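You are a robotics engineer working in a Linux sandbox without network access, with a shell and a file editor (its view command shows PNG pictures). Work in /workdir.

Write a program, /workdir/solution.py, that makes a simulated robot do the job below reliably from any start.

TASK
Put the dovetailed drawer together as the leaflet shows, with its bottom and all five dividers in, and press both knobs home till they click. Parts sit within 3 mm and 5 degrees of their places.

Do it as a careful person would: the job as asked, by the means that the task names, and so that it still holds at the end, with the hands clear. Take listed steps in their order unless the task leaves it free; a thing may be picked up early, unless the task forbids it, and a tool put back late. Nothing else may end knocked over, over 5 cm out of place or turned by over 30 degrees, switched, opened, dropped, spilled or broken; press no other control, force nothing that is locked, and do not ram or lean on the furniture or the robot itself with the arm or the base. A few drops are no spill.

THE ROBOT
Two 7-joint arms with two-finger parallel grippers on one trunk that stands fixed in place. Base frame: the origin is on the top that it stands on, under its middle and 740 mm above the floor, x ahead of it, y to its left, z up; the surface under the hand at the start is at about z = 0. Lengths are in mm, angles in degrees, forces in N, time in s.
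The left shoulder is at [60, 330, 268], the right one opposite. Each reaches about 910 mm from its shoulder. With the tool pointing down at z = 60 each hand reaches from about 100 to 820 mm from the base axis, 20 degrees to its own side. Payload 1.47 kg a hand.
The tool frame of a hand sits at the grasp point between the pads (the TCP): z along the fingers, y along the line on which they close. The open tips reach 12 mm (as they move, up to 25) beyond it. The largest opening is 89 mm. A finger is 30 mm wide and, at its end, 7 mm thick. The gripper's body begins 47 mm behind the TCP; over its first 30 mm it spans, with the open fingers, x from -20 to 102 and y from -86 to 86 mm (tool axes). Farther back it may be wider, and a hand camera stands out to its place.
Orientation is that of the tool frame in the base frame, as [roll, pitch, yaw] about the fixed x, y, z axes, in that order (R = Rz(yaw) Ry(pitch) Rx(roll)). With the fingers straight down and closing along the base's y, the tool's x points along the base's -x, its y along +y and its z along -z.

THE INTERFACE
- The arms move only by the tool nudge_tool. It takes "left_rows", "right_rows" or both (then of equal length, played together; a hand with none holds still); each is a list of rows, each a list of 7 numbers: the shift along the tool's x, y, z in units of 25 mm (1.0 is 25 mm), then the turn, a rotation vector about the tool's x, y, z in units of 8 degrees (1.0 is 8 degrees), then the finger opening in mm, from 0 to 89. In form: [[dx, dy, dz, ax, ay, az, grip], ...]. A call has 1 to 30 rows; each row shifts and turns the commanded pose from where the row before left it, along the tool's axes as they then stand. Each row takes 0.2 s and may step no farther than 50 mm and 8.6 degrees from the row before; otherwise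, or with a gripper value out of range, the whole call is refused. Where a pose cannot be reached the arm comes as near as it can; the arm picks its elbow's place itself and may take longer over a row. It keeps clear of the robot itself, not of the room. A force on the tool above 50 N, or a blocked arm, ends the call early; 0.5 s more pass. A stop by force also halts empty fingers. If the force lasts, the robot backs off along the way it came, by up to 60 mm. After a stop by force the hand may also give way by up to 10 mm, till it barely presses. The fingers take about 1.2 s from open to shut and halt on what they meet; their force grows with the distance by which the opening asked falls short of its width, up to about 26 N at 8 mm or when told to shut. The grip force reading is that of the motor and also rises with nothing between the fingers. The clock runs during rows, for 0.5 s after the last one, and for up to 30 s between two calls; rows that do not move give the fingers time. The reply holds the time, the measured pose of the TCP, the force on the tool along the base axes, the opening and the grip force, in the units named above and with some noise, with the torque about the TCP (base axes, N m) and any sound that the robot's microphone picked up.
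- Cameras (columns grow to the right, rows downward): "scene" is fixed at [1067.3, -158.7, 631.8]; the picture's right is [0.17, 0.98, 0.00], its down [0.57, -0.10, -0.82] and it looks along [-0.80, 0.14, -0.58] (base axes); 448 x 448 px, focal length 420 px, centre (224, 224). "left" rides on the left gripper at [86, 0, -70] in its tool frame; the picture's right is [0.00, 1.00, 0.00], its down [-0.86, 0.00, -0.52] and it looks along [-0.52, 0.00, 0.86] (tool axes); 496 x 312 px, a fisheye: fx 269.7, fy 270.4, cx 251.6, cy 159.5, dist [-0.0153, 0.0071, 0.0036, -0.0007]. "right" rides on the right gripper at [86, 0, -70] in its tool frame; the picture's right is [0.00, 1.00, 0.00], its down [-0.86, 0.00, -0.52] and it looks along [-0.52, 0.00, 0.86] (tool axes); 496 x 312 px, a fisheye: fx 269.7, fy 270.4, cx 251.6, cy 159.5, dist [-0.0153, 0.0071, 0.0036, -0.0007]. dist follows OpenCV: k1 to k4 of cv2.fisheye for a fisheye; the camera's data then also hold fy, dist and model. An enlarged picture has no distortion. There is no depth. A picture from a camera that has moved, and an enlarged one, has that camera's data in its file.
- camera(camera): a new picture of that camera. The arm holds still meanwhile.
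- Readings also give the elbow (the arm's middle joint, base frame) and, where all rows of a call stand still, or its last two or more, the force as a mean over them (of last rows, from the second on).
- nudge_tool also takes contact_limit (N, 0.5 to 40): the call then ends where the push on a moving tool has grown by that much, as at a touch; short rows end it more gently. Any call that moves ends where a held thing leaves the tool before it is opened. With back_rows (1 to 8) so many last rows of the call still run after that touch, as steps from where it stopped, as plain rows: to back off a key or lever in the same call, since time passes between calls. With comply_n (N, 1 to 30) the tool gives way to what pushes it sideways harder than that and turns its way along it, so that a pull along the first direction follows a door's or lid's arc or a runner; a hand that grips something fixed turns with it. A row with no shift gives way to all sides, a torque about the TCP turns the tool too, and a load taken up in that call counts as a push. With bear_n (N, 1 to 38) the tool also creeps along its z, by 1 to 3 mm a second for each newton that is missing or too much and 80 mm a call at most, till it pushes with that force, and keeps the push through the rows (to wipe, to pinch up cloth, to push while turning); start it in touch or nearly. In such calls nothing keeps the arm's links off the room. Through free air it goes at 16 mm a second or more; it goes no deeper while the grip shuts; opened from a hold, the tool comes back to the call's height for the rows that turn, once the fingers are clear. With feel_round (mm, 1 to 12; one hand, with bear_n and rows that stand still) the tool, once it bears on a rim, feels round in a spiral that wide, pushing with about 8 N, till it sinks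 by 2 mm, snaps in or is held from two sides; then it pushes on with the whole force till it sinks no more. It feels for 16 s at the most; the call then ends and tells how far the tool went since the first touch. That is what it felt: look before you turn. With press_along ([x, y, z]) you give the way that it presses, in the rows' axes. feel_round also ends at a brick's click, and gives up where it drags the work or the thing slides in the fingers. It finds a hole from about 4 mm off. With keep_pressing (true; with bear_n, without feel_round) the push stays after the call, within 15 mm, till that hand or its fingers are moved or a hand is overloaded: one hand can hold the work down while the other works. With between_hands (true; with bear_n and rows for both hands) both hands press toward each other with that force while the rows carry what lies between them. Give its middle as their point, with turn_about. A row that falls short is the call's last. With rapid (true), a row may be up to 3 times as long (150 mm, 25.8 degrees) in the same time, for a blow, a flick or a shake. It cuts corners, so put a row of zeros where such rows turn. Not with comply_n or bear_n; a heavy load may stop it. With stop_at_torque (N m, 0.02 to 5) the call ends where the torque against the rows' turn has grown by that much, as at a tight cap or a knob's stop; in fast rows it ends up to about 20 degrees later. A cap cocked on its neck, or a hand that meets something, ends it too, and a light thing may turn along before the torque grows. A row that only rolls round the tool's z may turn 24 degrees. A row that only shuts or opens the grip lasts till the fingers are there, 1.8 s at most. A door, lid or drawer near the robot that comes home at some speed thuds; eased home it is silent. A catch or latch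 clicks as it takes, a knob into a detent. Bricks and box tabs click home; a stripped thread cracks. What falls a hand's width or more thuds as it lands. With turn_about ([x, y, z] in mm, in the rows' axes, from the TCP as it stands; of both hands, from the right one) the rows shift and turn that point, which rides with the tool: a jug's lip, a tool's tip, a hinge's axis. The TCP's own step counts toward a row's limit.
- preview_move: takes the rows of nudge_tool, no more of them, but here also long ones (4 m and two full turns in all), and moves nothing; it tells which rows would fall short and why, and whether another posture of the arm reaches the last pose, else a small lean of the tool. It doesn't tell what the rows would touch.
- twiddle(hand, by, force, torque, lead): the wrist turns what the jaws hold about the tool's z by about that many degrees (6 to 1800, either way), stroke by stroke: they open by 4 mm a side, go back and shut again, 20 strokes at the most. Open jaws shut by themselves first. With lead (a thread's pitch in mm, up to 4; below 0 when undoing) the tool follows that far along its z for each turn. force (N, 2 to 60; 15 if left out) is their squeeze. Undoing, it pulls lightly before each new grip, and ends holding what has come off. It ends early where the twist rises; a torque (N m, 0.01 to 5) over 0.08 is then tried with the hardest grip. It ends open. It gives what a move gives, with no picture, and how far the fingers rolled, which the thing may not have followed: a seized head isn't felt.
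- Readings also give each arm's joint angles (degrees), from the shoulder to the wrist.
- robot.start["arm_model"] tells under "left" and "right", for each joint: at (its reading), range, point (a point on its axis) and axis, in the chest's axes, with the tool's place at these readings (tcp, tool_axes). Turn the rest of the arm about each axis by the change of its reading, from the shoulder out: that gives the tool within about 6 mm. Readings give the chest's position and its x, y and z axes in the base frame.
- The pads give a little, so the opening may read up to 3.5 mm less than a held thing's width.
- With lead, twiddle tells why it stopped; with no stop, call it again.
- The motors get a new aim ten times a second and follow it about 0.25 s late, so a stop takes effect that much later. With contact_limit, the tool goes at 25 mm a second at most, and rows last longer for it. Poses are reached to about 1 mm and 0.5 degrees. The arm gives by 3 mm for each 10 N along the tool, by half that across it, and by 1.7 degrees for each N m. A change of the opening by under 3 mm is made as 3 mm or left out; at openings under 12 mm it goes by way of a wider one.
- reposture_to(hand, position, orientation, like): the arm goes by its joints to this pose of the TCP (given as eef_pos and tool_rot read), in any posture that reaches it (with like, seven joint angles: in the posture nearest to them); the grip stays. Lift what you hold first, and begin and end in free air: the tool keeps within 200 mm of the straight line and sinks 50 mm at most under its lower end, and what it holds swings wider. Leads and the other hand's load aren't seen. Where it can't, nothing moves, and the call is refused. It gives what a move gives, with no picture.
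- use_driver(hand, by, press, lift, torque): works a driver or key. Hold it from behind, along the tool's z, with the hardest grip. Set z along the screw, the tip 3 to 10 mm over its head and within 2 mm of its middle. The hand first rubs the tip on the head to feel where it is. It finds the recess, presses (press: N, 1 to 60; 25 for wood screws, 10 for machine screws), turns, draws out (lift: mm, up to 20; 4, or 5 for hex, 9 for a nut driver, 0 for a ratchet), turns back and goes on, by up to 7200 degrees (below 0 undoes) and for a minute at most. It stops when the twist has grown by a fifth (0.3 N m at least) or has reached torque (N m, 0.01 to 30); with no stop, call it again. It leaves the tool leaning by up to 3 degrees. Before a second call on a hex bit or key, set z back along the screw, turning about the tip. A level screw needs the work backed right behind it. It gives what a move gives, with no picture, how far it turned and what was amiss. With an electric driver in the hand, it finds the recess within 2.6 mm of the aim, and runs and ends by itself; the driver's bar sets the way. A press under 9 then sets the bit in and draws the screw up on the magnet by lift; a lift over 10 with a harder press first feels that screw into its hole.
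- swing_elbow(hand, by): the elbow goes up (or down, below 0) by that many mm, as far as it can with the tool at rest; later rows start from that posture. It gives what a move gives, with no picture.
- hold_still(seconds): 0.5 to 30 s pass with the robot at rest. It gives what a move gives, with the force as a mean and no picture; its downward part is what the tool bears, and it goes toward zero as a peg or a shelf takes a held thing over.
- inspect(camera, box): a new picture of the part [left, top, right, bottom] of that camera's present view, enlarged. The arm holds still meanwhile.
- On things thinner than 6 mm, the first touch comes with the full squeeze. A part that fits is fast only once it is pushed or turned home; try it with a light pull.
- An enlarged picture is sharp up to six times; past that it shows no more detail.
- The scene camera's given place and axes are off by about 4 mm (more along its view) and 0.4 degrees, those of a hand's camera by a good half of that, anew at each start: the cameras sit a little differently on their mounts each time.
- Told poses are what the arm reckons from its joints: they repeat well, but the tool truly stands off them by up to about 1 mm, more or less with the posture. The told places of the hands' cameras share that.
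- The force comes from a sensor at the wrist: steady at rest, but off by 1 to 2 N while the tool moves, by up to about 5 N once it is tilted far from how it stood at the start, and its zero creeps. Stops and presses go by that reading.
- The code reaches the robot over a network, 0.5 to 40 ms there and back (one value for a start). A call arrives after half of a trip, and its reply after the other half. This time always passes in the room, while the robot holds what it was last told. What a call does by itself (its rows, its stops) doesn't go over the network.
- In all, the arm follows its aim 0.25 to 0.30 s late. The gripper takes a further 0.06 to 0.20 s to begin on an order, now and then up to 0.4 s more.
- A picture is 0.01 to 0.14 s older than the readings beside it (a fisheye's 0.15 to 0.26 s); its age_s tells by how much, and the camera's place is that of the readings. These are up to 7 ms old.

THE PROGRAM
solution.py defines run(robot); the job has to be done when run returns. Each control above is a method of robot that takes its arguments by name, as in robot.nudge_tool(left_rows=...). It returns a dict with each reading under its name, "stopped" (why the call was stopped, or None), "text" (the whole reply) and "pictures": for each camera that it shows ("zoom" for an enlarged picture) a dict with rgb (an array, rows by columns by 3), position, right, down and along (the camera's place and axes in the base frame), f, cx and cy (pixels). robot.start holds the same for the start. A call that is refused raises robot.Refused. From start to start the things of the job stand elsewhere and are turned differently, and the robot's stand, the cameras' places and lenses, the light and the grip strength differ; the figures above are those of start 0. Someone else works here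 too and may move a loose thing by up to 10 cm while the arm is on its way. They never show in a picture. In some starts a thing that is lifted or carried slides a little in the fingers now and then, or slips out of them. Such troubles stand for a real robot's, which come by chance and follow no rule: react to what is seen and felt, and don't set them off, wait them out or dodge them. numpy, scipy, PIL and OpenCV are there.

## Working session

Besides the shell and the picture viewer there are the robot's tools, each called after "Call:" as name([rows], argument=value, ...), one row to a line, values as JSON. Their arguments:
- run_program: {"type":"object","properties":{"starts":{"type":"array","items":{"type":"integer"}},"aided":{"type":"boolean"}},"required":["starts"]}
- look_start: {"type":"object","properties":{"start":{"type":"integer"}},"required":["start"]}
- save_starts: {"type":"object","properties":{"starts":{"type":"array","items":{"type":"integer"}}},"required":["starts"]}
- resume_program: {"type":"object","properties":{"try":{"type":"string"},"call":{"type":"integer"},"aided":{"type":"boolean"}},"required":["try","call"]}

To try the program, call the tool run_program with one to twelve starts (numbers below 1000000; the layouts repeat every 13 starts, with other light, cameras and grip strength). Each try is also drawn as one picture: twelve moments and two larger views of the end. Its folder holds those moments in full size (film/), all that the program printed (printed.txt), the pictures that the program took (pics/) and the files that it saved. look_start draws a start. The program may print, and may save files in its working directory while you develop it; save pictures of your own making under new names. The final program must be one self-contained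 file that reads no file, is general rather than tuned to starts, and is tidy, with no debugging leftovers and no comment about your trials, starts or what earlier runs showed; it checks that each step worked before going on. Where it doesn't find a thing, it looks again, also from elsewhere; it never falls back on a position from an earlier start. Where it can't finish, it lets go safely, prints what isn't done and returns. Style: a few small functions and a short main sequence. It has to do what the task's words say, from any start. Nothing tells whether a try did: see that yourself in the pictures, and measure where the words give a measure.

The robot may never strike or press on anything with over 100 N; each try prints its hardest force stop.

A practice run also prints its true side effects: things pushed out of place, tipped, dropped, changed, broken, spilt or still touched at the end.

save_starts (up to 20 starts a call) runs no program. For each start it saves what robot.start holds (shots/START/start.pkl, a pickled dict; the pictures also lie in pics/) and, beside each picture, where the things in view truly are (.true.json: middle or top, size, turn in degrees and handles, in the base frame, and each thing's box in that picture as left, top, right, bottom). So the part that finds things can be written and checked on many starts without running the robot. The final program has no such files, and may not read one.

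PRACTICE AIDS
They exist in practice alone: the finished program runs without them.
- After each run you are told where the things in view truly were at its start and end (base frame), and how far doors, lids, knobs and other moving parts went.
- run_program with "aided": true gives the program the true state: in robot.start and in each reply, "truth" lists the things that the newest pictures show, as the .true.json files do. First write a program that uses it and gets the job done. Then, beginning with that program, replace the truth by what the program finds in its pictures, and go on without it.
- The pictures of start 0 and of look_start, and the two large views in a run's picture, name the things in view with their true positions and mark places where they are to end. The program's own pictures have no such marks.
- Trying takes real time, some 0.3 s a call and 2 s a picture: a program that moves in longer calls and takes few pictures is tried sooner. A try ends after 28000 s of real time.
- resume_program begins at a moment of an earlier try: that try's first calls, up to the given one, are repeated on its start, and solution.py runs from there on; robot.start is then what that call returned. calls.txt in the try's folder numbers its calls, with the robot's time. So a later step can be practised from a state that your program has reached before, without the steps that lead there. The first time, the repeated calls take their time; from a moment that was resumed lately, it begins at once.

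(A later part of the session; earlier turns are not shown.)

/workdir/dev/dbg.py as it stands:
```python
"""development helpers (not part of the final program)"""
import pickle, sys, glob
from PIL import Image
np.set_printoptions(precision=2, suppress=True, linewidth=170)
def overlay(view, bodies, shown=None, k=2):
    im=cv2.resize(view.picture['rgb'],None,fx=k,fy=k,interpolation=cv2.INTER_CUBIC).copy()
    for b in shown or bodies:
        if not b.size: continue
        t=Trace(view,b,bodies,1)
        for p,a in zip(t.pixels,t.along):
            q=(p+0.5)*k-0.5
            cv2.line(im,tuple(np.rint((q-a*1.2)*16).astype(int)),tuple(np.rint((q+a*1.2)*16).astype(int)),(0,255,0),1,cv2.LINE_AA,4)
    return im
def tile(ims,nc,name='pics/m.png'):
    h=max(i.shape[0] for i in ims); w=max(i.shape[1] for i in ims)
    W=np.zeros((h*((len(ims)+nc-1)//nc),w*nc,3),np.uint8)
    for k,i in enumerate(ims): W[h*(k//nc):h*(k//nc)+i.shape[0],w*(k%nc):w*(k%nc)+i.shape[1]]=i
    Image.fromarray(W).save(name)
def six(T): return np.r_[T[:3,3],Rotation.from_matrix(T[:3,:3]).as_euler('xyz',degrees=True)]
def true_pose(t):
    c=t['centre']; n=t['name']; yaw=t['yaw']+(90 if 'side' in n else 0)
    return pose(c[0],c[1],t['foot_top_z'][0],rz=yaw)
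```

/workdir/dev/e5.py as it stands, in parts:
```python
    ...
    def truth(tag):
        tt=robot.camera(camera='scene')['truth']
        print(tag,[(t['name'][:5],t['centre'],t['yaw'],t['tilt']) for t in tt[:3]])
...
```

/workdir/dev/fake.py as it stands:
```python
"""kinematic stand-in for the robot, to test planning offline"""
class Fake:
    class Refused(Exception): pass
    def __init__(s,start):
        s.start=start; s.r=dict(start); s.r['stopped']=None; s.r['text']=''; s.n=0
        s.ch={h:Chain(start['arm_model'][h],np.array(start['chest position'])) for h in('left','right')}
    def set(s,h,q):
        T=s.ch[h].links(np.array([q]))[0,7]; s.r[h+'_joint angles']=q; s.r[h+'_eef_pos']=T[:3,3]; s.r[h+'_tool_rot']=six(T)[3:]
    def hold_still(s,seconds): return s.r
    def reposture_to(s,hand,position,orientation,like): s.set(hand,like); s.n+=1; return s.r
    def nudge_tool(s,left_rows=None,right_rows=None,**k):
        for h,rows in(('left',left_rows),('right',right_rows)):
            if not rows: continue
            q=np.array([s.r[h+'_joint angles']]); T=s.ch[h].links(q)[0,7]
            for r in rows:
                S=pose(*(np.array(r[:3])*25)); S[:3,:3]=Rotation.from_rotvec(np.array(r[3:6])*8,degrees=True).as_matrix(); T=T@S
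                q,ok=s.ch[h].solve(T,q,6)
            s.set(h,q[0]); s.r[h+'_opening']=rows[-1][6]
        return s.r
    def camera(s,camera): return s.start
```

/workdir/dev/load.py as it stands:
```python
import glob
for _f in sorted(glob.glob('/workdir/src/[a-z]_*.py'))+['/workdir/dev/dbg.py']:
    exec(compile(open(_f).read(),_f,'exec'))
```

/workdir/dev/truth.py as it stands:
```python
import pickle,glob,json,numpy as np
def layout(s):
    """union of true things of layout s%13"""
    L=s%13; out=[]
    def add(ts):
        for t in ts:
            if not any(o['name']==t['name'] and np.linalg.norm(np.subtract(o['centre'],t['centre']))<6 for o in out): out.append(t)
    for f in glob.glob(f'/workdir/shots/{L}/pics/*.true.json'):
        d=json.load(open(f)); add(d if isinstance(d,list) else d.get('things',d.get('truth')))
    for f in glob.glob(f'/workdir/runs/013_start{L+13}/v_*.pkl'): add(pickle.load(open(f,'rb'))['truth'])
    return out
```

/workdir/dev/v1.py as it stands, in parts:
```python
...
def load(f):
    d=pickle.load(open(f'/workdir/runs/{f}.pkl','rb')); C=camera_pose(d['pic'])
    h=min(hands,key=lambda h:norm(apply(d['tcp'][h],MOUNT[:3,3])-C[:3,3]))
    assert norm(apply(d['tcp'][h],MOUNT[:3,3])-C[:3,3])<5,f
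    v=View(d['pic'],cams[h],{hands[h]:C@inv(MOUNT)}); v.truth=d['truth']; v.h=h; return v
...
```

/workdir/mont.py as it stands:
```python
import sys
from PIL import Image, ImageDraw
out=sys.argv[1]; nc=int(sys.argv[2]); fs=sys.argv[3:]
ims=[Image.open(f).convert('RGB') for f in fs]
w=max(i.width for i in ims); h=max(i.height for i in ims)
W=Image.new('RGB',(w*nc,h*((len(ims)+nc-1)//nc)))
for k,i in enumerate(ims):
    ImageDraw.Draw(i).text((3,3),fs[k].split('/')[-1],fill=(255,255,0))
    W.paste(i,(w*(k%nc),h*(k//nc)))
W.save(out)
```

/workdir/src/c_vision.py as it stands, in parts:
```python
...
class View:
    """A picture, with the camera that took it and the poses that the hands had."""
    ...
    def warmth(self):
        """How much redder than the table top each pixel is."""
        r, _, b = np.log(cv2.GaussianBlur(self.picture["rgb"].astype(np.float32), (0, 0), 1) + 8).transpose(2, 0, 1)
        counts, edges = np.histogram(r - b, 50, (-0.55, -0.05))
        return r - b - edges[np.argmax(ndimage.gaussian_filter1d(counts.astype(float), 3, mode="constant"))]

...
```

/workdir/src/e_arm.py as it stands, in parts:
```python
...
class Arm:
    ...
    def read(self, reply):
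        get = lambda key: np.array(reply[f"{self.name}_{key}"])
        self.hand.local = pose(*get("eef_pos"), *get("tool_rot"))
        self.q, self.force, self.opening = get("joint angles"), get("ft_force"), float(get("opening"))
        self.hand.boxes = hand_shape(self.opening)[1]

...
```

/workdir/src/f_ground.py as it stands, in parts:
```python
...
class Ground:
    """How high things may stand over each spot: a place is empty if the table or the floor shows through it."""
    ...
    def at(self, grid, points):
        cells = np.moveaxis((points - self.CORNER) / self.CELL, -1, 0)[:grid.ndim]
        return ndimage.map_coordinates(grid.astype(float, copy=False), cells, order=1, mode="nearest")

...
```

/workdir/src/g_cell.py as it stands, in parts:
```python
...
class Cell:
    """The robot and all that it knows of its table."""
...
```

Call:
run_program(starts=[26,27,28,29,30,31,32,33,34,35,36,38], aided=true)

```text
start 26: the program ran to its end; ended at 11 s after 9 calls; force stops 0; side effects: none; picture: runs/014_start26/film.png
truly, at the start (base frame, mm): oak drawer front middle [326.0, -101.0, 31.0], turned 8.0 degrees; left drawer side middle [407.0, 84.0, 31.0], turned -6.0 degrees; right drawer side middle [541.0, 60.0, 31.0], turned -15.0 degrees; drawer back middle [611.0, 104.0, 25.0], turned 95.0 degrees; plywood drawer bottom middle [117.0, 170.0, 84.0], turned 23.0 degrees; long divider middle [144.0, 107.0, 32.0], turned 23.0 degrees; long divider middle [130.0, 140.0, 32.0], turned 23.0 degrees; short divider middle [187.0, 8.0, 32.0], turned 23.0 degrees; short divider middle [172.0, 41.0, 32.0], turned 23.0 degrees; short divider middle [158.0, 74.0, 32.0], turned 23.0 degrees; walnut knob middle [536.0, -174.0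, 10.0], turned -55.0 degrees; walnut knob middle [261.0, -191.0, 10.0], turned -16.0 degrees; knob block middle [520.0, -65.0, 8.0], turned 0.0 degrees; dovetailed drawer leaflet middle [399.0, 346.0, 133.0], turned -1.0 degrees; divider rack middle [151.0, 91.0, 13.0], turned 23.0 degrees
truly, at the end (base frame, mm): oak drawer front middle [326.0, -101.0, 31.0], turned 8.0 degrees; left drawer side middle [407.0, 84.0, 31.0], turned -6.0 degrees; right drawer side middle [541.0, 60.0, 31.0], turned -15.0 degrees; drawer back middle [611.0, 104.0, 25.0], turned 95.0 degrees; plywood drawer bottom middle [117.0, 170.0, 84.0], turned 23.0 degrees; long divider middle [144.0, 107.0, 32.0], turned 23.0 degrees; long divider middle [130.0, 140.0, 32.0], turned 23.0 degrees; short divider middle [187.0, 8.0, 32.0], turned 23.0 degrees; short divider middle [172.0, 41.0, 32.0], turned 23.0 degrees; short divider middle [158.0, 74.0, 32.0], turned 23.0 degrees; walnut knob middle [536.0, -174.0, 10.0], turned -55.0 degrees; walnut knob middle [261.0, -191.0, 10.0], turned -16.0 degrees; dovetailed drawer leaflet middle [399.0, 346.0, 133.0], turned -1.0 degrees; divider rack middle [151.0, 91.0, 13.0], turned 23.0 degrees
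TROUBLE the left arm was stopped: stopped (left hand): the arm was blocked (forearm on something outside); the commanded pose is now the measured one
2 views, cpu 0.5221738690000001

start 27: the program ran to its end; ended at 108 s after 85 calls; force stops 0; side effects: none; picture: runs/014_start27/film.png
truly, at the start (base frame, mm): oak drawer front middle [238.0, -87.0, 31.0], turned -92.0 degrees; left drawer side middle [412.0, -253.0, 31.0], turned -73.0 degrees; right drawer side middle [355.0, -348.0, 31.0], turned -97.0 degrees; drawer back middle [290.0, -400.0, 25.0], turned 5.0 degrees; plywood drawer bottom middle [396.0, 201.0, 84.0], turned -61.0 degrees; long divider middle [336.0, 168.0, 32.0], turned -61.0 degrees; long divider middle [368.0, 186.0, 32.0], turned -61.0 degrees; short divider middle [242.0, 116.0, 32.0], turned -61.0 degrees; short divider middle [273.0, 134.0, 32.0], turned -61.0 degrees; short divider middle [305.0, 151.0, 32.0], turned -61.0 degrees; walnut knob middle [109.0, -159.0, 10.0], turned -50.0 degrees; walnut knob middle [302.0, -193.0, 10.0], turned -59.0 degrees; dovetailed drawer leaflet middle [625.0, -190.0, 133.0], turned -95.0 degrees; knob block middle [235.0, -320.0, 8.0], turned -90.0 degrees; divider rack middle [320.0, 160.0, 13.0], turned -61.0 degrees
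truly, at the end (base frame, mm): oak drawer front middle [238.0, -87.0, 31.0], turned -92.0 degrees; left drawer side middle [412.0, -253.0, 31.0], turned -73.0 degrees; right drawer side middle [355.0, -348.0, 31.0], turned -97.0 degrees; drawer back middle [290.0, -400.0, 25.0], turned 5.0 degrees; plywood drawer bottom middle [396.0, 201.0, 84.0], turned -61.0 degrees; long divider middle [336.0, 168.0, 32.0], turned -61.0 degrees; long divider middle [368.0, 186.0, 32.0], turned -61.0 degrees; short divider middle [242.0, 116.0, 32.0], turned -61.0 degrees; short divider middle [273.0, 134.0, 32.0], turned -61.0 degrees; short divider middle [305.0, 151.0, 32.0], turned -61.0 degrees; walnut knob middle [109.0, -159.0, 10.0], turned -50.0 degrees; walnut knob middle [302.0, -193.0, 10.0], turned -59.0 degrees; cup hinge middle [365.0, 347.0, 38.0], turned -78.0 degrees; hinge cover middle [282.0, 347.0, 5.0], turned -84.0 degrees; knob block middle [235.0, -320.0, 8.0], turned -90.0 degrees; hinge cover middle [220.0, 347.0, 5.0], turned -95.0 degrees
truly, parts that move: way bar (green end pushed in: it drives in; red: o slides from -5 (shut) to 5 (open) mm: 5 at the start, 5 to 5 on the way, 5 at the end; electric cross screwdriver shaft turns from 0 (shut) to 360 (open) degrees: -0 at the start, -0 to -0 on the way, -0 at the end
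20 views, cpu 11.575698051

start 28: the program ran to its end; ended at 99 s after 76 calls; force stops 0; side effects: none; picture: runs/014_start28/film.png
truly, at the start (base frame, mm): oak drawer front middle [200.0, -56.0, 31.0], turned -70.0 degrees; left drawer side middle [297.0, -239.0, 31.0], turned -102.0 degrees; right drawer side middle [342.0, -307.0, 31.0], turned -89.0 degrees; drawer back middle [287.0, -359.0, 25.0], turned 5.0 degrees; plywood drawer bottom middle [394.0, 169.0, 84.0], turned -123.0 degrees; long divider middle [336.0, 206.0, 32.0], turned -123.0 degrees; long divider middle [366.0, 187.0, 32.0], turned -123.0 degrees; short divider middle [245.0, 265.0, 32.0], turned -123.0 degrees; short divider middle [275.0, 245.0, 32.0], turned -123.0 degrees; short divider middle [306.0, 226.0, 32.0], turned -123.0 degrees; walnut knob middle [104.0, -68.0, 10.0], turned -131.0 degrees; walnut knob middle [313.0, -175.0, 10.0], turned -42.0 degrees; dovetailed drawer leaflet middle [571.0, -179.0, 133.0], turned -90.0 degrees; divider rack middle [321.0, 216.0, 13.0], turned -123.0 degrees; cup hinge middle [395.0, 397.0, 38.0], turned -99.0 degrees; cup hinge middle [315.0, 397.0, 38.0], turned -78.0 degrees
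truly, at the end (base frame, mm): oak drawer front middle [200.0, -56.0, 31.0], turned -70.0 degrees; left drawer side middle [297.0, -239.0, 31.0], turned -102.0 degrees; right drawer side middle [342.0, -307.0, 31.0], turned -89.0 degrees; drawer back middle [287.0, -359.0, 25.0], turned 5.0 degrees; plywood drawer bottom middle [394.0, 169.0, 84.0], turned -123.0 degrees; long divider middle [336.0, 206.0, 32.0], turned -123.0 degrees; long divider middle [366.0, 187.0, 32.0], turned -123.0 degrees; short divider middle [245.0, 265.0, 32.0], turned -123.0 degrees; short divider middle [275.0, 245.0, 32.0], turned -123.0 degrees; short divider middle [306.0, 226.0, 32.0], turned -123.0 degrees; walnut knob middle [104.0, -68.0, 10.0], turned -131.0 degrees; walnut knob middle [313.0, -175.0, 10.0], turned -42.0 degrees; cup hinge middle [315.0, 397.0, 38.0], turned -78.0 degrees; cup hinge middle [395.0, 397.0, 38.0], turned -99.0 degrees; hinge cover middle [232.0, 397.0, 5.0], turned -84.0 degrees; divider rack middle [321.0, 216.0, 13.0], turned -123.0 degrees
18 views, cpu 9.609740284

start 29: the program ran to its end; ended at 97 s after 72 calls; force stops 0; side effects: none; picture: runs/014_start29/film.png
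truly, at the start (base frame, mm): oak drawer front middle [205.0, -61.0, 31.0], turned -73.0 degrees; left drawer side middle [332.0, -222.0, 31.0], turned -93.0 degrees; right drawer side middle [331.0, -275.0, 31.0], turned -85.0 degrees; drawer back middle [247.0, -353.0, 25.0], turned -1.0 degrees; plywood drawer bottom middle [339.0, 183.0, 84.0], turned -122.0 degrees; long divider middle [281.0, 220.0, 32.0], turned -122.0 degrees; long divider middle [311.0, 201.0, 32.0], turned -122.0 degrees; short divider middle [190.0, 278.0, 32.0], turned -122.0 degrees; short divider middle [220.0, 259.0, 32.0], turned -122.0 degrees; short divider middle [250.0, 239.0, 32.0], turned -122.0 degrees; walnut knob middle [464.0, -389.0, 10.0], turned 160.0 degrees; walnut knob middle [89.0, -166.0, 10.0], turned -68.0 degrees; dovetailed drawer leaflet middle [548.0, -75.0, 133.0], turned -98.0 degrees; divider rack middle [266.0, 230.0, 13.0], turned -122.0 degrees; knob block middle [185.0, -270.0, 8.0], turned -90.0 degrees; cup hinge middle [395.0, 397.0, 38.0], turned -99.0 degrees
truly, at the end (base frame, mm): oak drawer front middle [205.0, -61.0, 31.0], turned -73.0 degrees; left drawer side middle [332.0, -222.0, 31.0], turned -93.0 degrees; right drawer side middle [331.0, -275.0, 31.0], turned -85.0 degrees; drawer back middle [247.0, -353.0, 25.0], turned -1.0 degrees; plywood drawer bottom middle [339.0, 183.0, 84.0], turned -122.0 degrees; long divider middle [281.0, 220.0, 32.0], turned -122.0 degrees; long divider middle [311.0, 201.0, 32.0], turned -122.0 degrees; short divider middle [190.0, 278.0, 32.0], turned -122.0 degrees; short divider middle [220.0, 259.0, 32.0], turned -122.0 degrees; short divider middle [250.0, 239.0, 32.0], turned -122.0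 degrees; walnut knob middle [464.0, -389.0, 10.0], turned 160.0 degrees; walnut knob middle [89.0, -166.0, 10.0], turned -68.0 degrees; cup hinge middle [315.0, 397.0, 38.0], turned -78.0 degrees; cup hinge middle [395.0, 397.0, 38.0], turned -99.0 degrees; hinge cover middle [232.0, 397.0, 5.0], turned -84.0 degrees; divider rack middle [266.0, 230.0, 13.0], turned -122.0 degrees
16 views, cpu 9.02106341

start 30: the program ran to its end; ended at 95 s after 75 calls; force stops 0; side effects: none; picture: runs/014_start30/film.png
truly, at the start (base frame, mm): oak drawer front middle [147.0, -53.0, 31.0], turned -102.0 degrees; left drawer side middle [320.0, -261.0, 31.0], turned -92.0 degrees; right drawer side middle [278.0, -196.0, 31.0], turned -89.0 degrees; drawer back middle [348.0, -336.0, 25.0], turned -6.0 degrees; plywood drawer bottom middle [472.0, 229.0, 84.0], turned -71.0 degrees; long divider middle [407.0, 207.0, 32.0], turned -71.0 degrees; long divider middle [441.0, 218.0, 32.0], turned -71.0 degrees; short divider middle [305.0, 172.0, 32.0], turned -71.0 degrees; short divider middle [339.0, 183.0, 32.0], turned -71.0 degrees; short divider middle [373.0, 195.0, 32.0], turned -71.0 degrees; walnut knob middle [420.0, -91.0, 10.0], turned 104.0 degrees; walnut knob middle [220.0, -136.0, 10.0], turned -44.0 degrees; divider rack middle [390.0, 201.0, 13.0], turned -71.0 degrees; dovetailed drawer leaflet middle [568.0, -114.0, 133.0], turned -92.0 degrees; cup hinge middle [395.0, 397.0, 38.0], turned -99.0 degrees; cup hinge middle [315.0, 397.0, 38.0], turned -78.0 degrees
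truly, at the end (base frame, mm): oak drawer front middle [147.0, -53.0, 31.0], turned -102.0 degrees; left drawer side middle [320.0, -261.0, 31.0], turned -92.0 degrees; right drawer side middle [278.0, -196.0, 31.0], turned -89.0 degrees; drawer back middle [348.0, -336.0, 25.0], turned -6.0 degrees; plywood drawer bottom middle [472.0, 229.0, 84.0], turned -71.0 degrees; long divider middle [407.0, 207.0, 32.0], turned -71.0 degrees; long divider middle [441.0, 218.0, 32.0], turned -71.0 degrees; short divider middle [305.0, 172.0, 32.0], turned -71.0 degrees; short divider middle [339.0, 183.0, 32.0], turned -71.0 degrees; short divider middle [373.0, 195.0, 32.0], turned -71.0 degrees; walnut knob middle [420.0, -91.0, 10.0], turned 104.0 degrees; walnut knob middle [220.0, -136.0, 10.0], turned -44.0 degrees; cup hinge middle [315.0, 397.0, 38.0], turned -78.0 degrees; cup hinge middle [395.0, 397.0, 38.0], turned -99.0 degrees; hinge cover middle [232.0, 397.0, 5.0], turned -84.0 degrees; knob block middle [185.0, -270.0, 8.0], turned -90.0 degrees
18 views, cpu 9.711078198

start 31: the program ran to its end; ended at 103 s after 80 calls; force stops 0; side effects: none; picture: runs/014_start31/film.png
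truly, at the start (base frame, mm): oak drawer front middle [204.0, -128.0, 31.0], turned -80.0 degrees; left drawer side middle [350.0, -330.0, 31.0], turned -79.0 degrees; right drawer side middle [376.0, -221.0, 31.0], turned -111.0 degrees; drawer back middle [406.0, -378.0, 25.0], turned 2.0 degrees; plywood drawer bottom middle [385.0, 187.0, 84.0], turned -60.0 degrees; long divider middle [325.0, 152.0, 32.0], turned -60.0 degrees; long divider middle [356.0, 170.0, 32.0], turned -60.0 degrees; short divider middle [232.0, 97.0, 32.0], turned -60.0 degrees; short divider middle [263.0, 115.0, 32.0], turned -60.0 degrees; short divider middle [294.0, 134.0, 32.0], turned -60.0 degrees; walnut knob middle [462.0, -427.0, 10.0], turned -131.0 degrees; walnut knob middle [157.0, -290.0, 10.0], turned 137.0 degrees; dovetailed drawer leaflet middle [585.0, -60.0, 133.0], turned -91.0 degrees; knob block middle [235.0, -320.0, 8.0], turned -90.0 degrees; divider rack middle [310.0, 143.0, 13.0], turned -60.0 degrees; cup hinge middle [365.0, 347.0, 38.0], turned -78.0 degrees
truly, at the end (base frame, mm): oak drawer front middle [204.0, -128.0, 31.0], turned -80.0 degrees; left drawer side middle [350.0, -330.0, 31.0], turned -79.0 degrees; right drawer side middle [376.0, -221.0, 31.0], turned -111.0 degrees; drawer back middle [406.0, -378.0, 25.0], turned 2.0 degrees; plywood drawer bottom middle [385.0, 187.0, 84.0], turned -60.0 degrees; long divider middle [325.0, 152.0, 32.0], turned -60.0 degrees; long divider middle [356.0, 170.0, 32.0], turned -60.0 degrees; short divider middle [232.0, 97.0, 32.0], turned -60.0 degrees; short divider middle [263.0, 115.0, 32.0], turned -60.0 degrees; short divider middle [294.0, 134.0, 32.0], turned -60.0 degrees; walnut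 knob middle [462.0, -427.0, 10.0], turned -131.0 degrees; walnut knob middle [157.0, -290.0, 10.0], turned 137.0 degrees; cup hinge middle [365.0, 347.0, 38.0], turned -78.0 degrees; hinge cover middle [282.0, 347.0, 5.0], turned -84.0 degrees; knob block middle [235.0, -320.0, 8.0], turned -90.0 degrees; hinge cover middle [220.0, 347.0, 5.0], turned -95.0 degrees
truly, parts that move: way bar (green end pushed in: it drives in; red: o slides from -5 (shut) to 5 (open) mm: 5 at the start, 5 to 5 on the way, 5 at the end; electric cross screwdriver shaft turns from 0 (shut) to 360 (open) degrees: -0 at the start, -0 to -0 on the way, -0 at the end
18 views, cpu 10.037719833999999

start 32: the program ran to its end; ended at 94 s after 75 calls; force stops 0; side effects: none; picture: runs/014_start32/film.png
truly, at the start (base frame, mm): oak drawer front middle [230.0, -92.0, 31.0], turned -96.0 degrees; left drawer side middle [339.0, -268.0, 31.0], turned -119.0 degrees; right drawer side middle [327.0, -346.0, 31.0], turned -81.0 degrees; drawer back middle [364.0, -425.0, 25.0], turned -6.0 degrees; plywood drawer bottom middle [428.0, 205.0, 84.0], turned -67.0 degrees; long divider middle [365.0, 179.0, 32.0], turned -67.0 degrees; long divider middle [398.0, 193.0, 32.0], turned -67.0 degrees; short divider middle [265.0, 138.0, 32.0], turned -67.0 degrees; short divider middle [298.0, 151.0, 32.0], turned -67.0 degrees; short divider middle [331.0, 165.0, 32.0], turned -67.0 degrees; walnut knob middle [430.0, -52.0, 10.0], turned 93.0 degrees; walnut knob middle [100.0, -423.0, 10.0], turned -39.0 degrees; divider rack middle [348.0, 172.0, 13.0], turned -67.0 degrees; dovetailed drawer leaflet middle [596.0, -125.0, 133.0], turned -91.0 degrees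; knob block middle [185.0, -320.0, 8.0], turned -90.0 degrees; cup hinge middle [395.0, 347.0, 38.0], turned -99.0 degrees
truly, at the end (base frame, mm): oak drawer front middle [230.0, -92.0, 31.0], turned -96.0 degrees; left drawer side middle [339.0, -268.0, 31.0], turned -119.0 degrees; right drawer side middle [327.0, -346.0, 31.0], turned -81.0 degrees; drawer back middle [364.0, -425.0, 25.0], turned -6.0 degrees; plywood drawer bottom middle [428.0, 205.0, 84.0], turned -67.0 degrees; long divider middle [365.0, 179.0, 32.0], turned -67.0 degrees; long divider middle [398.0, 193.0, 32.0], turned -67.0 degrees; short divider middle [265.0, 138.0, 32.0], turned -67.0 degrees; short divider middle [298.0, 151.0, 32.0], turned -67.0 degrees; short divider middle [331.0, 165.0, 32.0], turned -67.0 degrees; walnut knob middle [430.0, -52.0, 10.0], turned 93.0 degrees; walnut knob middle [100.0, -423.0, 10.0], turned -39.0 degrees; cup hinge middle [315.0, 347.0, 38.0], turned -78.0 degrees; cup hinge middle [395.0, 347.0, 38.0], turned -99.0 degrees; hinge cover middle [232.0, 347.0, 5.0], turned -84.0 degrees; knob block middle [185.0, -320.0, 8.0], turned -90.0 degrees
truly, parts that move: way bar (green end pushed in: it drives in; red: o slides from -5 (shut) to 5 (open) mm: 5 at the start, 5 to 5 on the way, 5 at the end
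19 views, cpu 11.160884296999999

start 33: the program ran to its end; ended at 102 s after 77 calls; force stops 0; side effects: none; picture: runs/014_start33/film.png
truly, at the start (base frame, mm): oak drawer front middle [150.0, -67.0, 31.0], turned -82.0 degrees; left drawer side middle [297.0, -222.0, 31.0], turned -88.0 degrees; right drawer side middle [317.0, -267.0, 31.0], turned -94.0 degrees; drawer back middle [322.0, -318.0, 25.0], turned -7.0 degrees; plywood drawer bottom middle [340.0, 219.0, 84.0], turned -95.0 degrees; long divider middle [271.0, 225.0, 32.0], turned -95.0 degrees; long divider middle [307.0, 222.0, 32.0], turned -95.0 degrees; short divider middle [164.0, 235.0, 32.0], turned -95.0 degrees; short divider middle [200.0, 231.0, 32.0], turned -95.0 degrees; short divider middle [236.0, 228.0, 32.0], turned -95.0 degrees; walnut knob middle [37.0, -220.0, 10.0], turned -127.0 degrees; walnut knob middle [270.0, -172.0, 10.0], turned -58.0 degrees; dovetailed drawer leaflet middle [557.0, -163.0, 133.0], turned -91.0 degrees; divider rack middle [254.0, 227.0, 13.0], turned -95.0 degrees; cup hinge middle [395.0, 397.0, 38.0], turned -99.0 degrees; cup hinge middle [315.0, 397.0, 38.0], turned -78.0 degrees
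truly, at the end (base frame, mm): oak drawer front middle [150.0, -67.0, 31.0], turned -82.0 degrees; left drawer side middle [297.0, -222.0, 31.0], turned -88.0 degrees; right drawer side middle [317.0, -267.0, 31.0], turned -94.0 degrees; drawer back middle [322.0, -318.0, 25.0], turned -7.0 degrees; plywood drawer bottom middle [340.0, 219.0, 84.0], turned -95.0 degrees; long divider middle [271.0, 225.0, 32.0], turned -95.0 degrees; long divider middle [307.0, 222.0, 32.0], turned -95.0 degrees; short divider middle [164.0, 235.0, 32.0], turned -95.0 degrees; short divider middle [200.0, 231.0, 32.0], turned -95.0 degrees; short divider middle [236.0, 228.0, 32.0], turned -95.0 degrees; walnut knob middle [37.0, -220.0, 10.0], turned -127.0 degrees; walnut knob middle [270.0, -172.0, 10.0], turned -58.0 degrees; cup hinge middle [315.0, 397.0, 38.0], turned -78.0 degrees; cup hinge middle [395.0, 397.0, 38.0], turned -99.0 degrees; hinge cover middle [232.0, 397.0, 5.0], turned -84.0 degrees; divider rack middle [254.0, 227.0, 13.0], turned -95.0 degrees
18 views, cpu 9.919201179

start 34: the program ran to its end; ended at 62 s after 49 calls; force stops 0; side effects: none; picture: runs/014_start34/film.png
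truly, at the start (base frame, mm): oak drawer front middle [292.0, 240.0, 31.0], turned 38.0 degrees; left drawer side middle [239.0, 344.0, 31.0], turned 71.0 degrees; right drawer side middle [340.0, 490.0, 31.0], turned 35.0 degrees; drawer back middle [399.0, 526.0, 25.0], turned 143.0 degrees; plywood drawer bottom middle [12.0, 185.0, 84.0], turned 52.0 degrees; long divider middle [66.0, 142.0, 32.0], turned 52.0 degrees; long divider middle [38.0, 164.0, 32.0], turned 52.0 degrees; short divider middle [151.0, 75.0, 32.0], turned 52.0 degrees; short divider middle [123.0, 97.0, 32.0], turned 52.0 degrees; short divider middle [94.0, 120.0, 32.0], turned 52.0 degrees; walnut knob middle [175.0, 271.0, 10.0], turned -129.0 degrees; walnut knob middle [127.0, 424.0, 10.0], turned 33.0 degrees; knob block middle [414.0, 392.0, 8.0], turned 45.0 degrees; dovetailed drawer leaflet middle [46.0, 582.0, 133.0], turned 42.0 degrees
truly, at the end (base frame, mm): oak drawer front middle [292.0, 240.0, 31.0], turned 38.0 degrees; left drawer side middle [239.0, 344.0, 31.0], turned 71.0 degrees; right drawer side middle [340.0, 490.0, 31.0], turned 35.0 degrees; drawer back middle [399.0, 526.0, 25.0], turned 143.0 degrees; plywood drawer bottom middle [12.0, 185.0, 84.0], turned 52.0 degrees; long divider middle [66.0, 142.0, 32.0], turned 52.0 degrees; long divider middle [38.0, 164.0, 32.0], turned 52.0 degrees; short divider middle [151.0, 75.0, 32.0], turned 52.0 degrees; short divider middle [123.0, 97.0, 32.0], turned 52.0 degrees; short divider middle [94.0, 120.0, 32.0], turned 52.0 degrees; walnut knob middle [175.0, 271.0, 10.0], turned -129.0 degrees; walnut knob middle [127.0, 424.0, 10.0], turned 33.0 degrees; knob block middle [414.0, 392.0, 8.0], turned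 45.0 degrees
12 views, cpu 6.223999325

start 35: the program ran to its end; ended at 98 s after 75 calls; force stops 0; side effects: none; picture: runs/014_start35/film.png
truly, at the start (base frame, mm): oak drawer front middle [179.0, -53.0, 31.0], turned -67.0 degrees; left drawer side middle [314.0, -213.0, 31.0], turned -78.0 degrees; right drawer side middle [368.0, -271.0, 31.0], turned -85.0 degrees; drawer back middle [330.0, -378.0, 25.0], turned 6.0 degrees; plywood drawer bottom middle [426.0, 214.0, 84.0], turned -80.0 degrees; long divider middle [358.0, 202.0, 32.0], turned -80.0 degrees; long divider middle [393.0, 208.0, 32.0], turned -80.0 degrees; short divider middle [252.0, 183.0, 32.0], turned -80.0 degrees; short divider middle [287.0, 189.0, 32.0], turned -80.0 degrees; short divider middle [322.0, 196.0, 32.0], turned -80.0 degrees; walnut knob middle [275.0, 30.0, 10.0], turned -97.0 degrees; walnut knob middle [365.0, 60.0, 10.0], turned -161.0 degrees; dovetailed drawer leaflet middle [581.0, -94.0, 133.0], turned -88.0 degrees; divider rack middle [340.0, 199.0, 13.0], turned -80.0 degrees; knob block middle [185.0, -270.0, 8.0], turned -90.0 degrees; cup hinge middle [395.0, 397.0, 38.0], turned -99.0 degrees
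truly, at the end (base frame, mm): oak drawer front middle [179.0, -53.0, 31.0], turned -67.0 degrees; left drawer side middle [314.0, -213.0, 31.0], turned -78.0 degrees; right drawer side middle [368.0, -271.0, 31.0], turned -85.0 degrees; drawer back middle [330.0, -378.0, 25.0], turned 6.0 degrees; plywood drawer bottom middle [426.0, 214.0, 84.0], turned -80.0 degrees; long divider middle [358.0, 202.0, 32.0], turned -80.0 degrees; long divider middle [393.0, 208.0, 32.0], turned -80.0 degrees; short divider middle [252.0, 183.0, 32.0], turned -80.0 degrees; short divider middle [287.0, 189.0, 32.0], turned -80.0 degrees; short divider middle [322.0, 196.0, 32.0], turned -80.0 degrees; walnut knob middle [275.0, 30.0, 10.0], turned -97.0 degrees; walnut knob middle [365.0, 60.0, 10.0], turned -161.0 degrees; cup hinge middle [315.0, 397.0, 38.0], turned -78.0 degrees; cup hinge middle [395.0, 397.0, 38.0], turned -99.0 degrees; hinge cover middle [232.0, 397.0, 5.0], turned -84.0 degrees; knob block middle [185.0, -270.0, 8.0], turned -90.0 degrees
16 views, cpu 8.810701865

start 36: the program ran to its end; ended at 116 s after 90 calls; force stops 0; side effects: none; picture: runs/014_start36/film.png
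truly, at the start (base frame, mm): oak drawer front middle [236.0, -123.0, 31.0], turned -68.0 degrees; left drawer side middle [398.0, -252.0, 31.0], turned -73.0 degrees; right drawer side middle [396.0, -348.0, 31.0], turned -89.0 degrees; drawer back middle [407.0, -412.0, 25.0], turned -10.0 degrees; plywood drawer bottom middle [352.0, 201.0, 84.0], turned -64.0 degrees; long divider middle [291.0, 171.0, 32.0], turned -64.0 degrees; long divider middle [323.0, 187.0, 32.0], turned -64.0 degrees; short divider middle [194.0, 123.0, 32.0], turned -64.0 degrees; short divider middle [226.0, 139.0, 32.0], turned -64.0 degrees; short divider middle [258.0, 155.0, 32.0], turned -64.0 degrees; walnut knob middle [371.0, -163.0, 10.0], turned 0.0 degrees; walnut knob middle [452.0, -189.0, 10.0], turned -121.0 degrees; divider rack middle [274.0, 163.0, 13.0], turned -64.0 degrees; dovetailed drawer leaflet middle [626.0, -186.0, 133.0], turned -90.0 degrees; knob block middle [235.0, -320.0, 8.0], turned -90.0 degrees; cup hinge middle [365.0, 347.0, 38.0], turned -78.0 degrees
truly, at the end (base frame, mm): oak drawer front middle [236.0, -123.0, 31.0], turned -68.0 degrees; left drawer side middle [398.0, -252.0, 31.0], turned -73.0 degrees; right drawer side middle [396.0, -348.0, 31.0], turned -89.0 degrees; drawer back middle [407.0, -412.0, 25.0], turned -10.0 degrees; plywood drawer bottom middle [352.0, 201.0, 84.0], turned -64.0 degrees; long divider middle [291.0, 171.0, 32.0], turned -64.0 degrees; long divider middle [323.0, 187.0, 32.0], turned -64.0 degrees; short divider middle [194.0, 123.0, 32.0], turned -64.0 degrees; short divider middle [226.0, 139.0, 32.0], turned -64.0 degrees; short divider middle [258.0, 155.0, 32.0], turned -64.0 degrees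; walnut knob middle [371.0, -163.0, 10.0], turned 0.0 degrees; walnut knob middle [452.0, -189.0, 10.0], turned -121.0 degrees; cup hinge middle [365.0, 347.0, 38.0], turned -78.0 degrees; hinge cover middle [282.0, 347.0, 5.0], turned -84.0 degrees; knob block middle [235.0, -320.0, 8.0], turned -90.0 degrees; hinge cover middle [220.0, 347.0, 5.0], turned -95.0 degrees
truly, parts that move: way bar (green end pushed in: it drives in; red: o slides from -5 (shut) to 5 (open) mm: 5 at the start, 5 to 5 on the way, 5 at the end; electric cross screwdriver shaft turns from 0 (shut) to 360 (open) degrees: -0 at the start, -0 to -0 on the way, -0 at the end
20 views, cpu 11.703635157999999

start 38: the program ran to its end; ended at 86 s after 65 calls; force stops 0; side effects: none; picture: runs/014_start38/film.png
truly, at the start (base frame, mm): oak drawer front middle [142.0, -50.0, 31.0], turned -92.0 degrees; left drawer side middle [247.0, -152.0, 31.0], turned -123.0 degrees; right drawer side middle [318.0, -271.0, 31.0], turned -85.0 degrees; drawer back middle [331.0, -320.0, 25.0], turned 0.0 degrees; plywood drawer bottom middle [364.0, 192.0, 84.0], turned -117.0 degrees; long divider middle [303.0, 224.0, 32.0], turned -117.0 degrees; long divider middle [335.0, 207.0, 32.0], turned -117.0 degrees; short divider middle [207.0, 273.0, 32.0], turned -117.0 degrees; short divider middle [239.0, 257.0, 32.0], turned -117.0 degrees; short divider middle [271.0, 240.0, 32.0], turned -117.0 degrees; walnut knob middle [202.0, 89.0, 10.0], turned 85.0 degrees; walnut knob middle [414.0, -384.0, 10.0], turned 82.0 degrees; dovetailed drawer leaflet middle [573.0, -94.0, 133.0], turned -93.0 degrees; divider rack middle [287.0, 232.0, 13.0], turned -117.0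 degrees; knob block middle [185.0, -270.0, 8.0], turned -90.0 degrees; cup hinge middle [395.0, 397.0, 38.0], turned -99.0 degrees
truly, at the end (base frame, mm): oak drawer front middle [142.0, -50.0, 31.0], turned -92.0 degrees; left drawer side middle [247.0, -152.0, 31.0], turned -123.0 degrees; right drawer side middle [318.0, -271.0, 31.0], turned -85.0 degrees; drawer back middle [331.0, -320.0, 25.0], turned 0.0 degrees; plywood drawer bottom middle [364.0, 192.0, 84.0], turned -117.0 degrees; long divider middle [303.0, 224.0, 32.0], turned -117.0 degrees; long divider middle [335.0, 207.0, 32.0], turned -117.0 degrees; short divider middle [207.0, 273.0, 32.0], turned -117.0 degrees; short divider middle [239.0, 257.0, 32.0], turned -117.0 degrees; short divider middle [271.0, 240.0, 32.0], turned -117.0 degrees; walnut knob middle [202.0, 89.0, 10.0], turned 85.0 degrees; walnut knob middle [414.0, -384.0, 10.0], turned 82.0 degrees; cup hinge middle [315.0, 397.0, 38.0], turned -78.0 degrees; cup hinge middle [395.0, 397.0, 38.0], turned -99.0 degrees; hinge cover middle [232.0, 397.0, 5.0], turned -84.0 degrees; divider rack middle [287.0, 232.0, 13.0], turned -117.0 degrees
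16 views, cpu 8.307187725
```

```bash
cd /workdir && cut -c1-330 runs/014_start26/calls.txt | tail -5; tail -2 runs/014_start26/log.txt; ls runs/014_start26/film; python3 mont.py pics/m.png 3 $(ls runs/014_start26/film/*.png | tail -3); python3 - <<'E'
import pickle
r=pickle.load(open('runs/014_start26/start.pkl','rb')); print(r['left_joint angles'],r['left_elbow']); p=r['pictures']['scene']; print({k:v for k,v in p.items() if k!='rgb'})
E
```

```text
5 4.7 s hold_still
6 4.7 s camera
7 6.4 s reposture_to
8 8.8 s reposture_to
9 10.8 s reposture_to
reposture_to 8.8 None time: 8.8 | left_eef_pos: [317.4, 191.9, 336.3] | left_tool_rot: [178.4, 7.7, -127.7] | left_ft_force: [0.0, -0.2, 0.0] | left_ft_torque: [0.03, 0.0, 0.0] | left_opening: 88.8 | left_finger_force: 0.1 | left_joint angles: [61.5, -38.2, -18.4, 130.2, -18.6, 89.6, -79.8] | left_elbow: [7.0, 463.0, 528.8] | right_eef_po
reposture_to 10.8 stopped (left hand): the arm was blocked (forearm on something outside); the commanded pose is now the measured one time: 10.8 | left_eef_pos: [316.8, 192.3, 335.8] | left_tool_rot: [179.5, 9.3, -119.9] | left_ft_force: [-0.1, -0.3, 0.0] | left_ft_torque: [0.05, -0.02, 0.0] | left_opening: 88.8 | left_finger_force: 0.0 | left_joint angles: [56.1, -37.3, -14.0, 130.7, -17.2, 88.8, -73.9] | left_elbow: [-6.0, 451.1, 532.1] | right_e
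00_0s.png
01_0s.png
02_0s.png
03_6s.png
04_6s.png
05_6s.png
06_6s.png
07_6s.png
08_6s.png
09_11s.png
10_11s.png
11_11s.png
[52.1, -35.1, -18.6, 128.1, -10.7, 85.5, -142.6] [-5.1, 440.9, 536.0]
{'position': array([-192. , -286.1,  849.4]), 'right': array([ 0.5336, -0.8457,  0.    ]), 'down': array([-0.6259, -0.3949, -0.6725]), 'along': array([ 0.5688,  0.3589, -0.7401]), 'f': 605.9, 'cx': 224.0, 'cy': 224.0, 'age_s': 0.021}
```

View /workdir/pics/m.png

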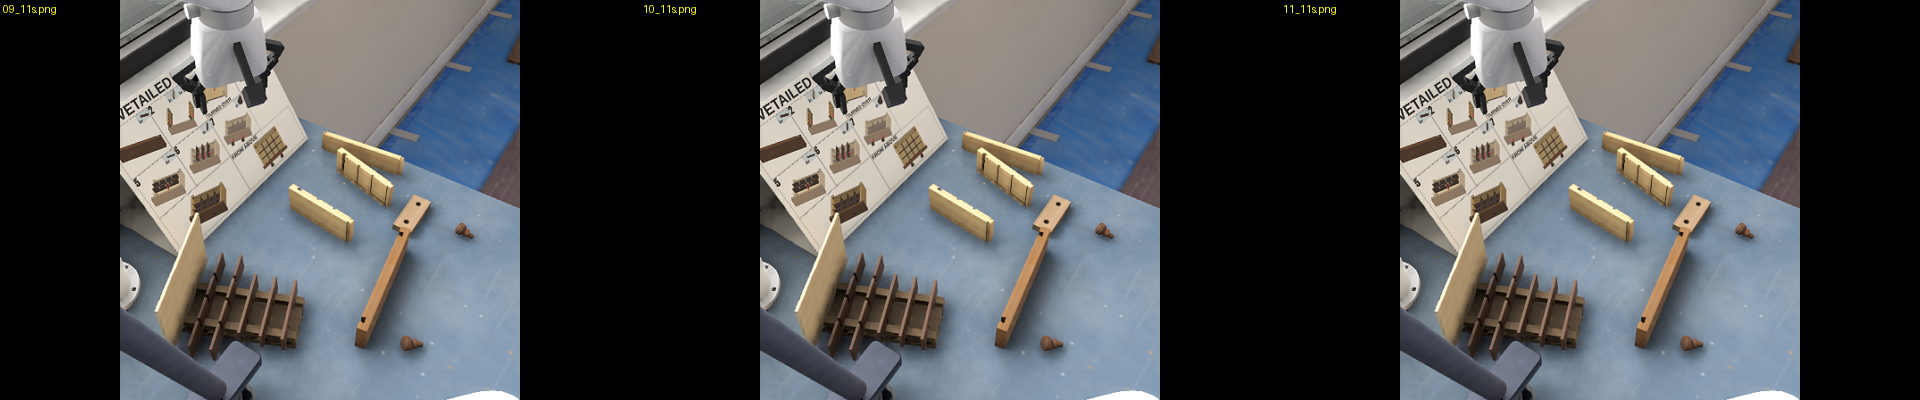

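```bash
cd /workdir && cat > dev/sv.py <<'E'
exec(open('/workdir/dev/load.py').read()); exec(open('/workdir/dev/fake.py').read()); exec(open('/workdir/dev/truth.py').read())
import time
def survey_of(d):
    st=pickle.load(open(f'/workdir/runs/{d}/start.pkl','rb')); c=Cell(Fake(st)); A={a.name:a for a in c.arms}
    c.views=[View(p,A[h].camera,{A[n].hand:T for n,T in H.items()}) for p,h,H in pickle.load(open(f'/workdir/runs/{d}/views.pkl','rb'))]
    return c
def gmap(g,k=3,views=()):
    im=np.dstack([g.height/280*255,g.table*120,(g.at(g.walls,g.SPOTS)<0)*255 if hasattr(g,'walls') else g.height*0]).astype(np.uint8)[::-1,::-1]
    im=cv2.resize(im,None,fx=k,fy=k,interpolation=0)
    for v in views:
        p=v.picture['position']; cv2.circle(im,(int((795-p[1])/10*k),int((895-p[0])/10*k)),3,(255,255,255),-1)
    return im
E
cat > dev/t3.py <<'E'
exec(open('/workdir/dev/sv.py').read())
ims=[]
for s in (27,29,31,33,34,36):
    c=survey_of(f'014_start{s}'); t=time.time(); g=Ground(c.views); print(time.time()-t); ims.append(gmap(g,3,c.views))
tile(ims,3)
E
python3 dev/t3.py
```

```text
0.7350444793701172
0.5511763095855713
0.678290605545044
0.6007921695709229
0.406649112701416
0.5069396495819092
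```

View /workdir/pics/m.png

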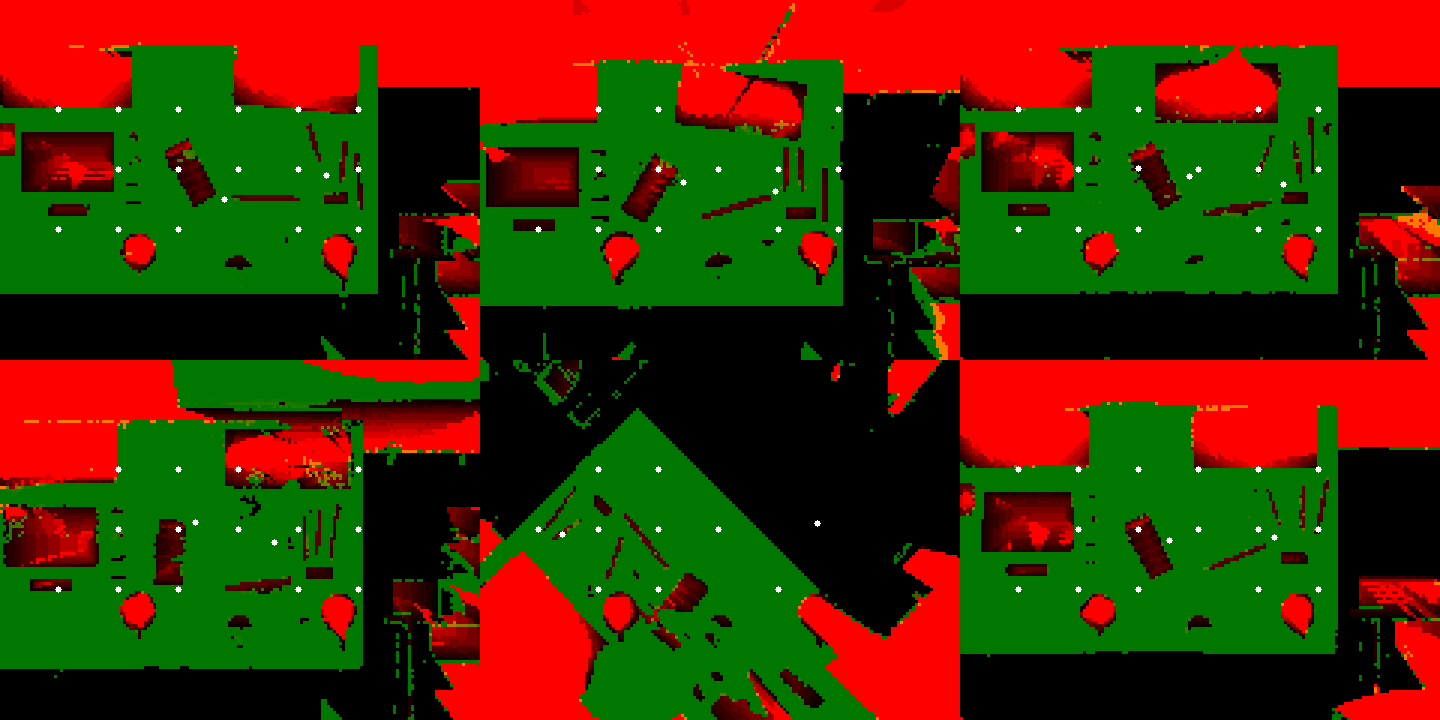

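```bash
cd /workdir && cat > dev/t3.py <<'E'
exec(open('/workdir/dev/sv.py').read())
def mode(v):
    r, _, b = np.log(cv2.GaussianBlur(v.picture["rgb"].astype(np.float32), (0, 0), 1) + 8).transpose(2, 0, 1)
    return float((r-b-v.warmth())[0,0])
ims=[]
for s in (27,29,33,34,36):
    c=survey_of(f'014_start{s}'); print(s,[(v.camera.parent.name[0],round(mode(v),2)) for v in c.views])
    if s in(33,34):
        for v in (c.views[:2]+c.views[6:8] if s==33 else c.views[2:4]+c.views[8:10]):
            w=v.warmth(); im=v.picture['rgb'].copy(); im[w<0.13]=im[w<0.13]//2+np.uint8([0,100,0]); ims.append(im)
tile(ims,4)
E
python3 dev/t3.py
```

```text
27 [('r', -0.32), ('l', -0.3), ('l', -0.31), ('l', -0.31), ('l', -0.29), ('l', -0.31), ('l', -0.32), ('l', -0.32), ('l', -0.32), ('l', -0.29), ('l', -0.28), ('l', -0.32), ('r', -0.32), ('r', -0.31), ('r', -0.33), ('r', -0.33), ('r', -0.32), ('r', -0.32), ('r', -0.3), ('r', -0.32)]
29 [('r', -0.16), ('l', -0.21), ('l', -0.22), ('l', -0.23), ('l', -0.24), ('l', -0.24), ('l', -0.24), ('l', -0.23), ('l', -0.23), ('l', -0.24), ('r', -0.15), ('r', -0.14), ('r', -0.17), ('r', -0.19), ('r', -0.18), ('r', -0.15)]
33 [('l', -0.21), ('r', -0.3), ('l', -0.25), ('l', -0.25), ('l', -0.28), ('l', -0.26), ('l', -0.26), ('l', -0.25), ('l', -0.24), ('l', -0.23), ('l', -0.26), ('r', -0.32), ('r', -0.34), ('r', -0.33), ('r', -0.33), ('r', -0.32), ('r', -0.08), ('r', -0.33)]
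34 [('l', -0.38), ('r', -0.18), ('l', -0.37), ('l', -0.37), ('l', -0.39), ('l', -0.38), ('l', -0.38), ('l', -0.37), ('l', -0.37), ('l', -0.38), ('r', -0.16), ('r', -0.16)]
36 [('l', -0.17), ('r', -0.21), ('l', -0.19), ('l', -0.2), ('l', -0.19), ('l', -0.19), ('l', -0.19), ('l', -0.19), ('l', -0.19), ('l', -0.2), ('l', -0.2), ('l', -0.18), ('r', -0.23), ('r', -0.23), ('r', -0.24), ('r', -0.25), ('r', -0.23), ('r', -0.24), ('r', -0.24), ('r', -0.25)]
```

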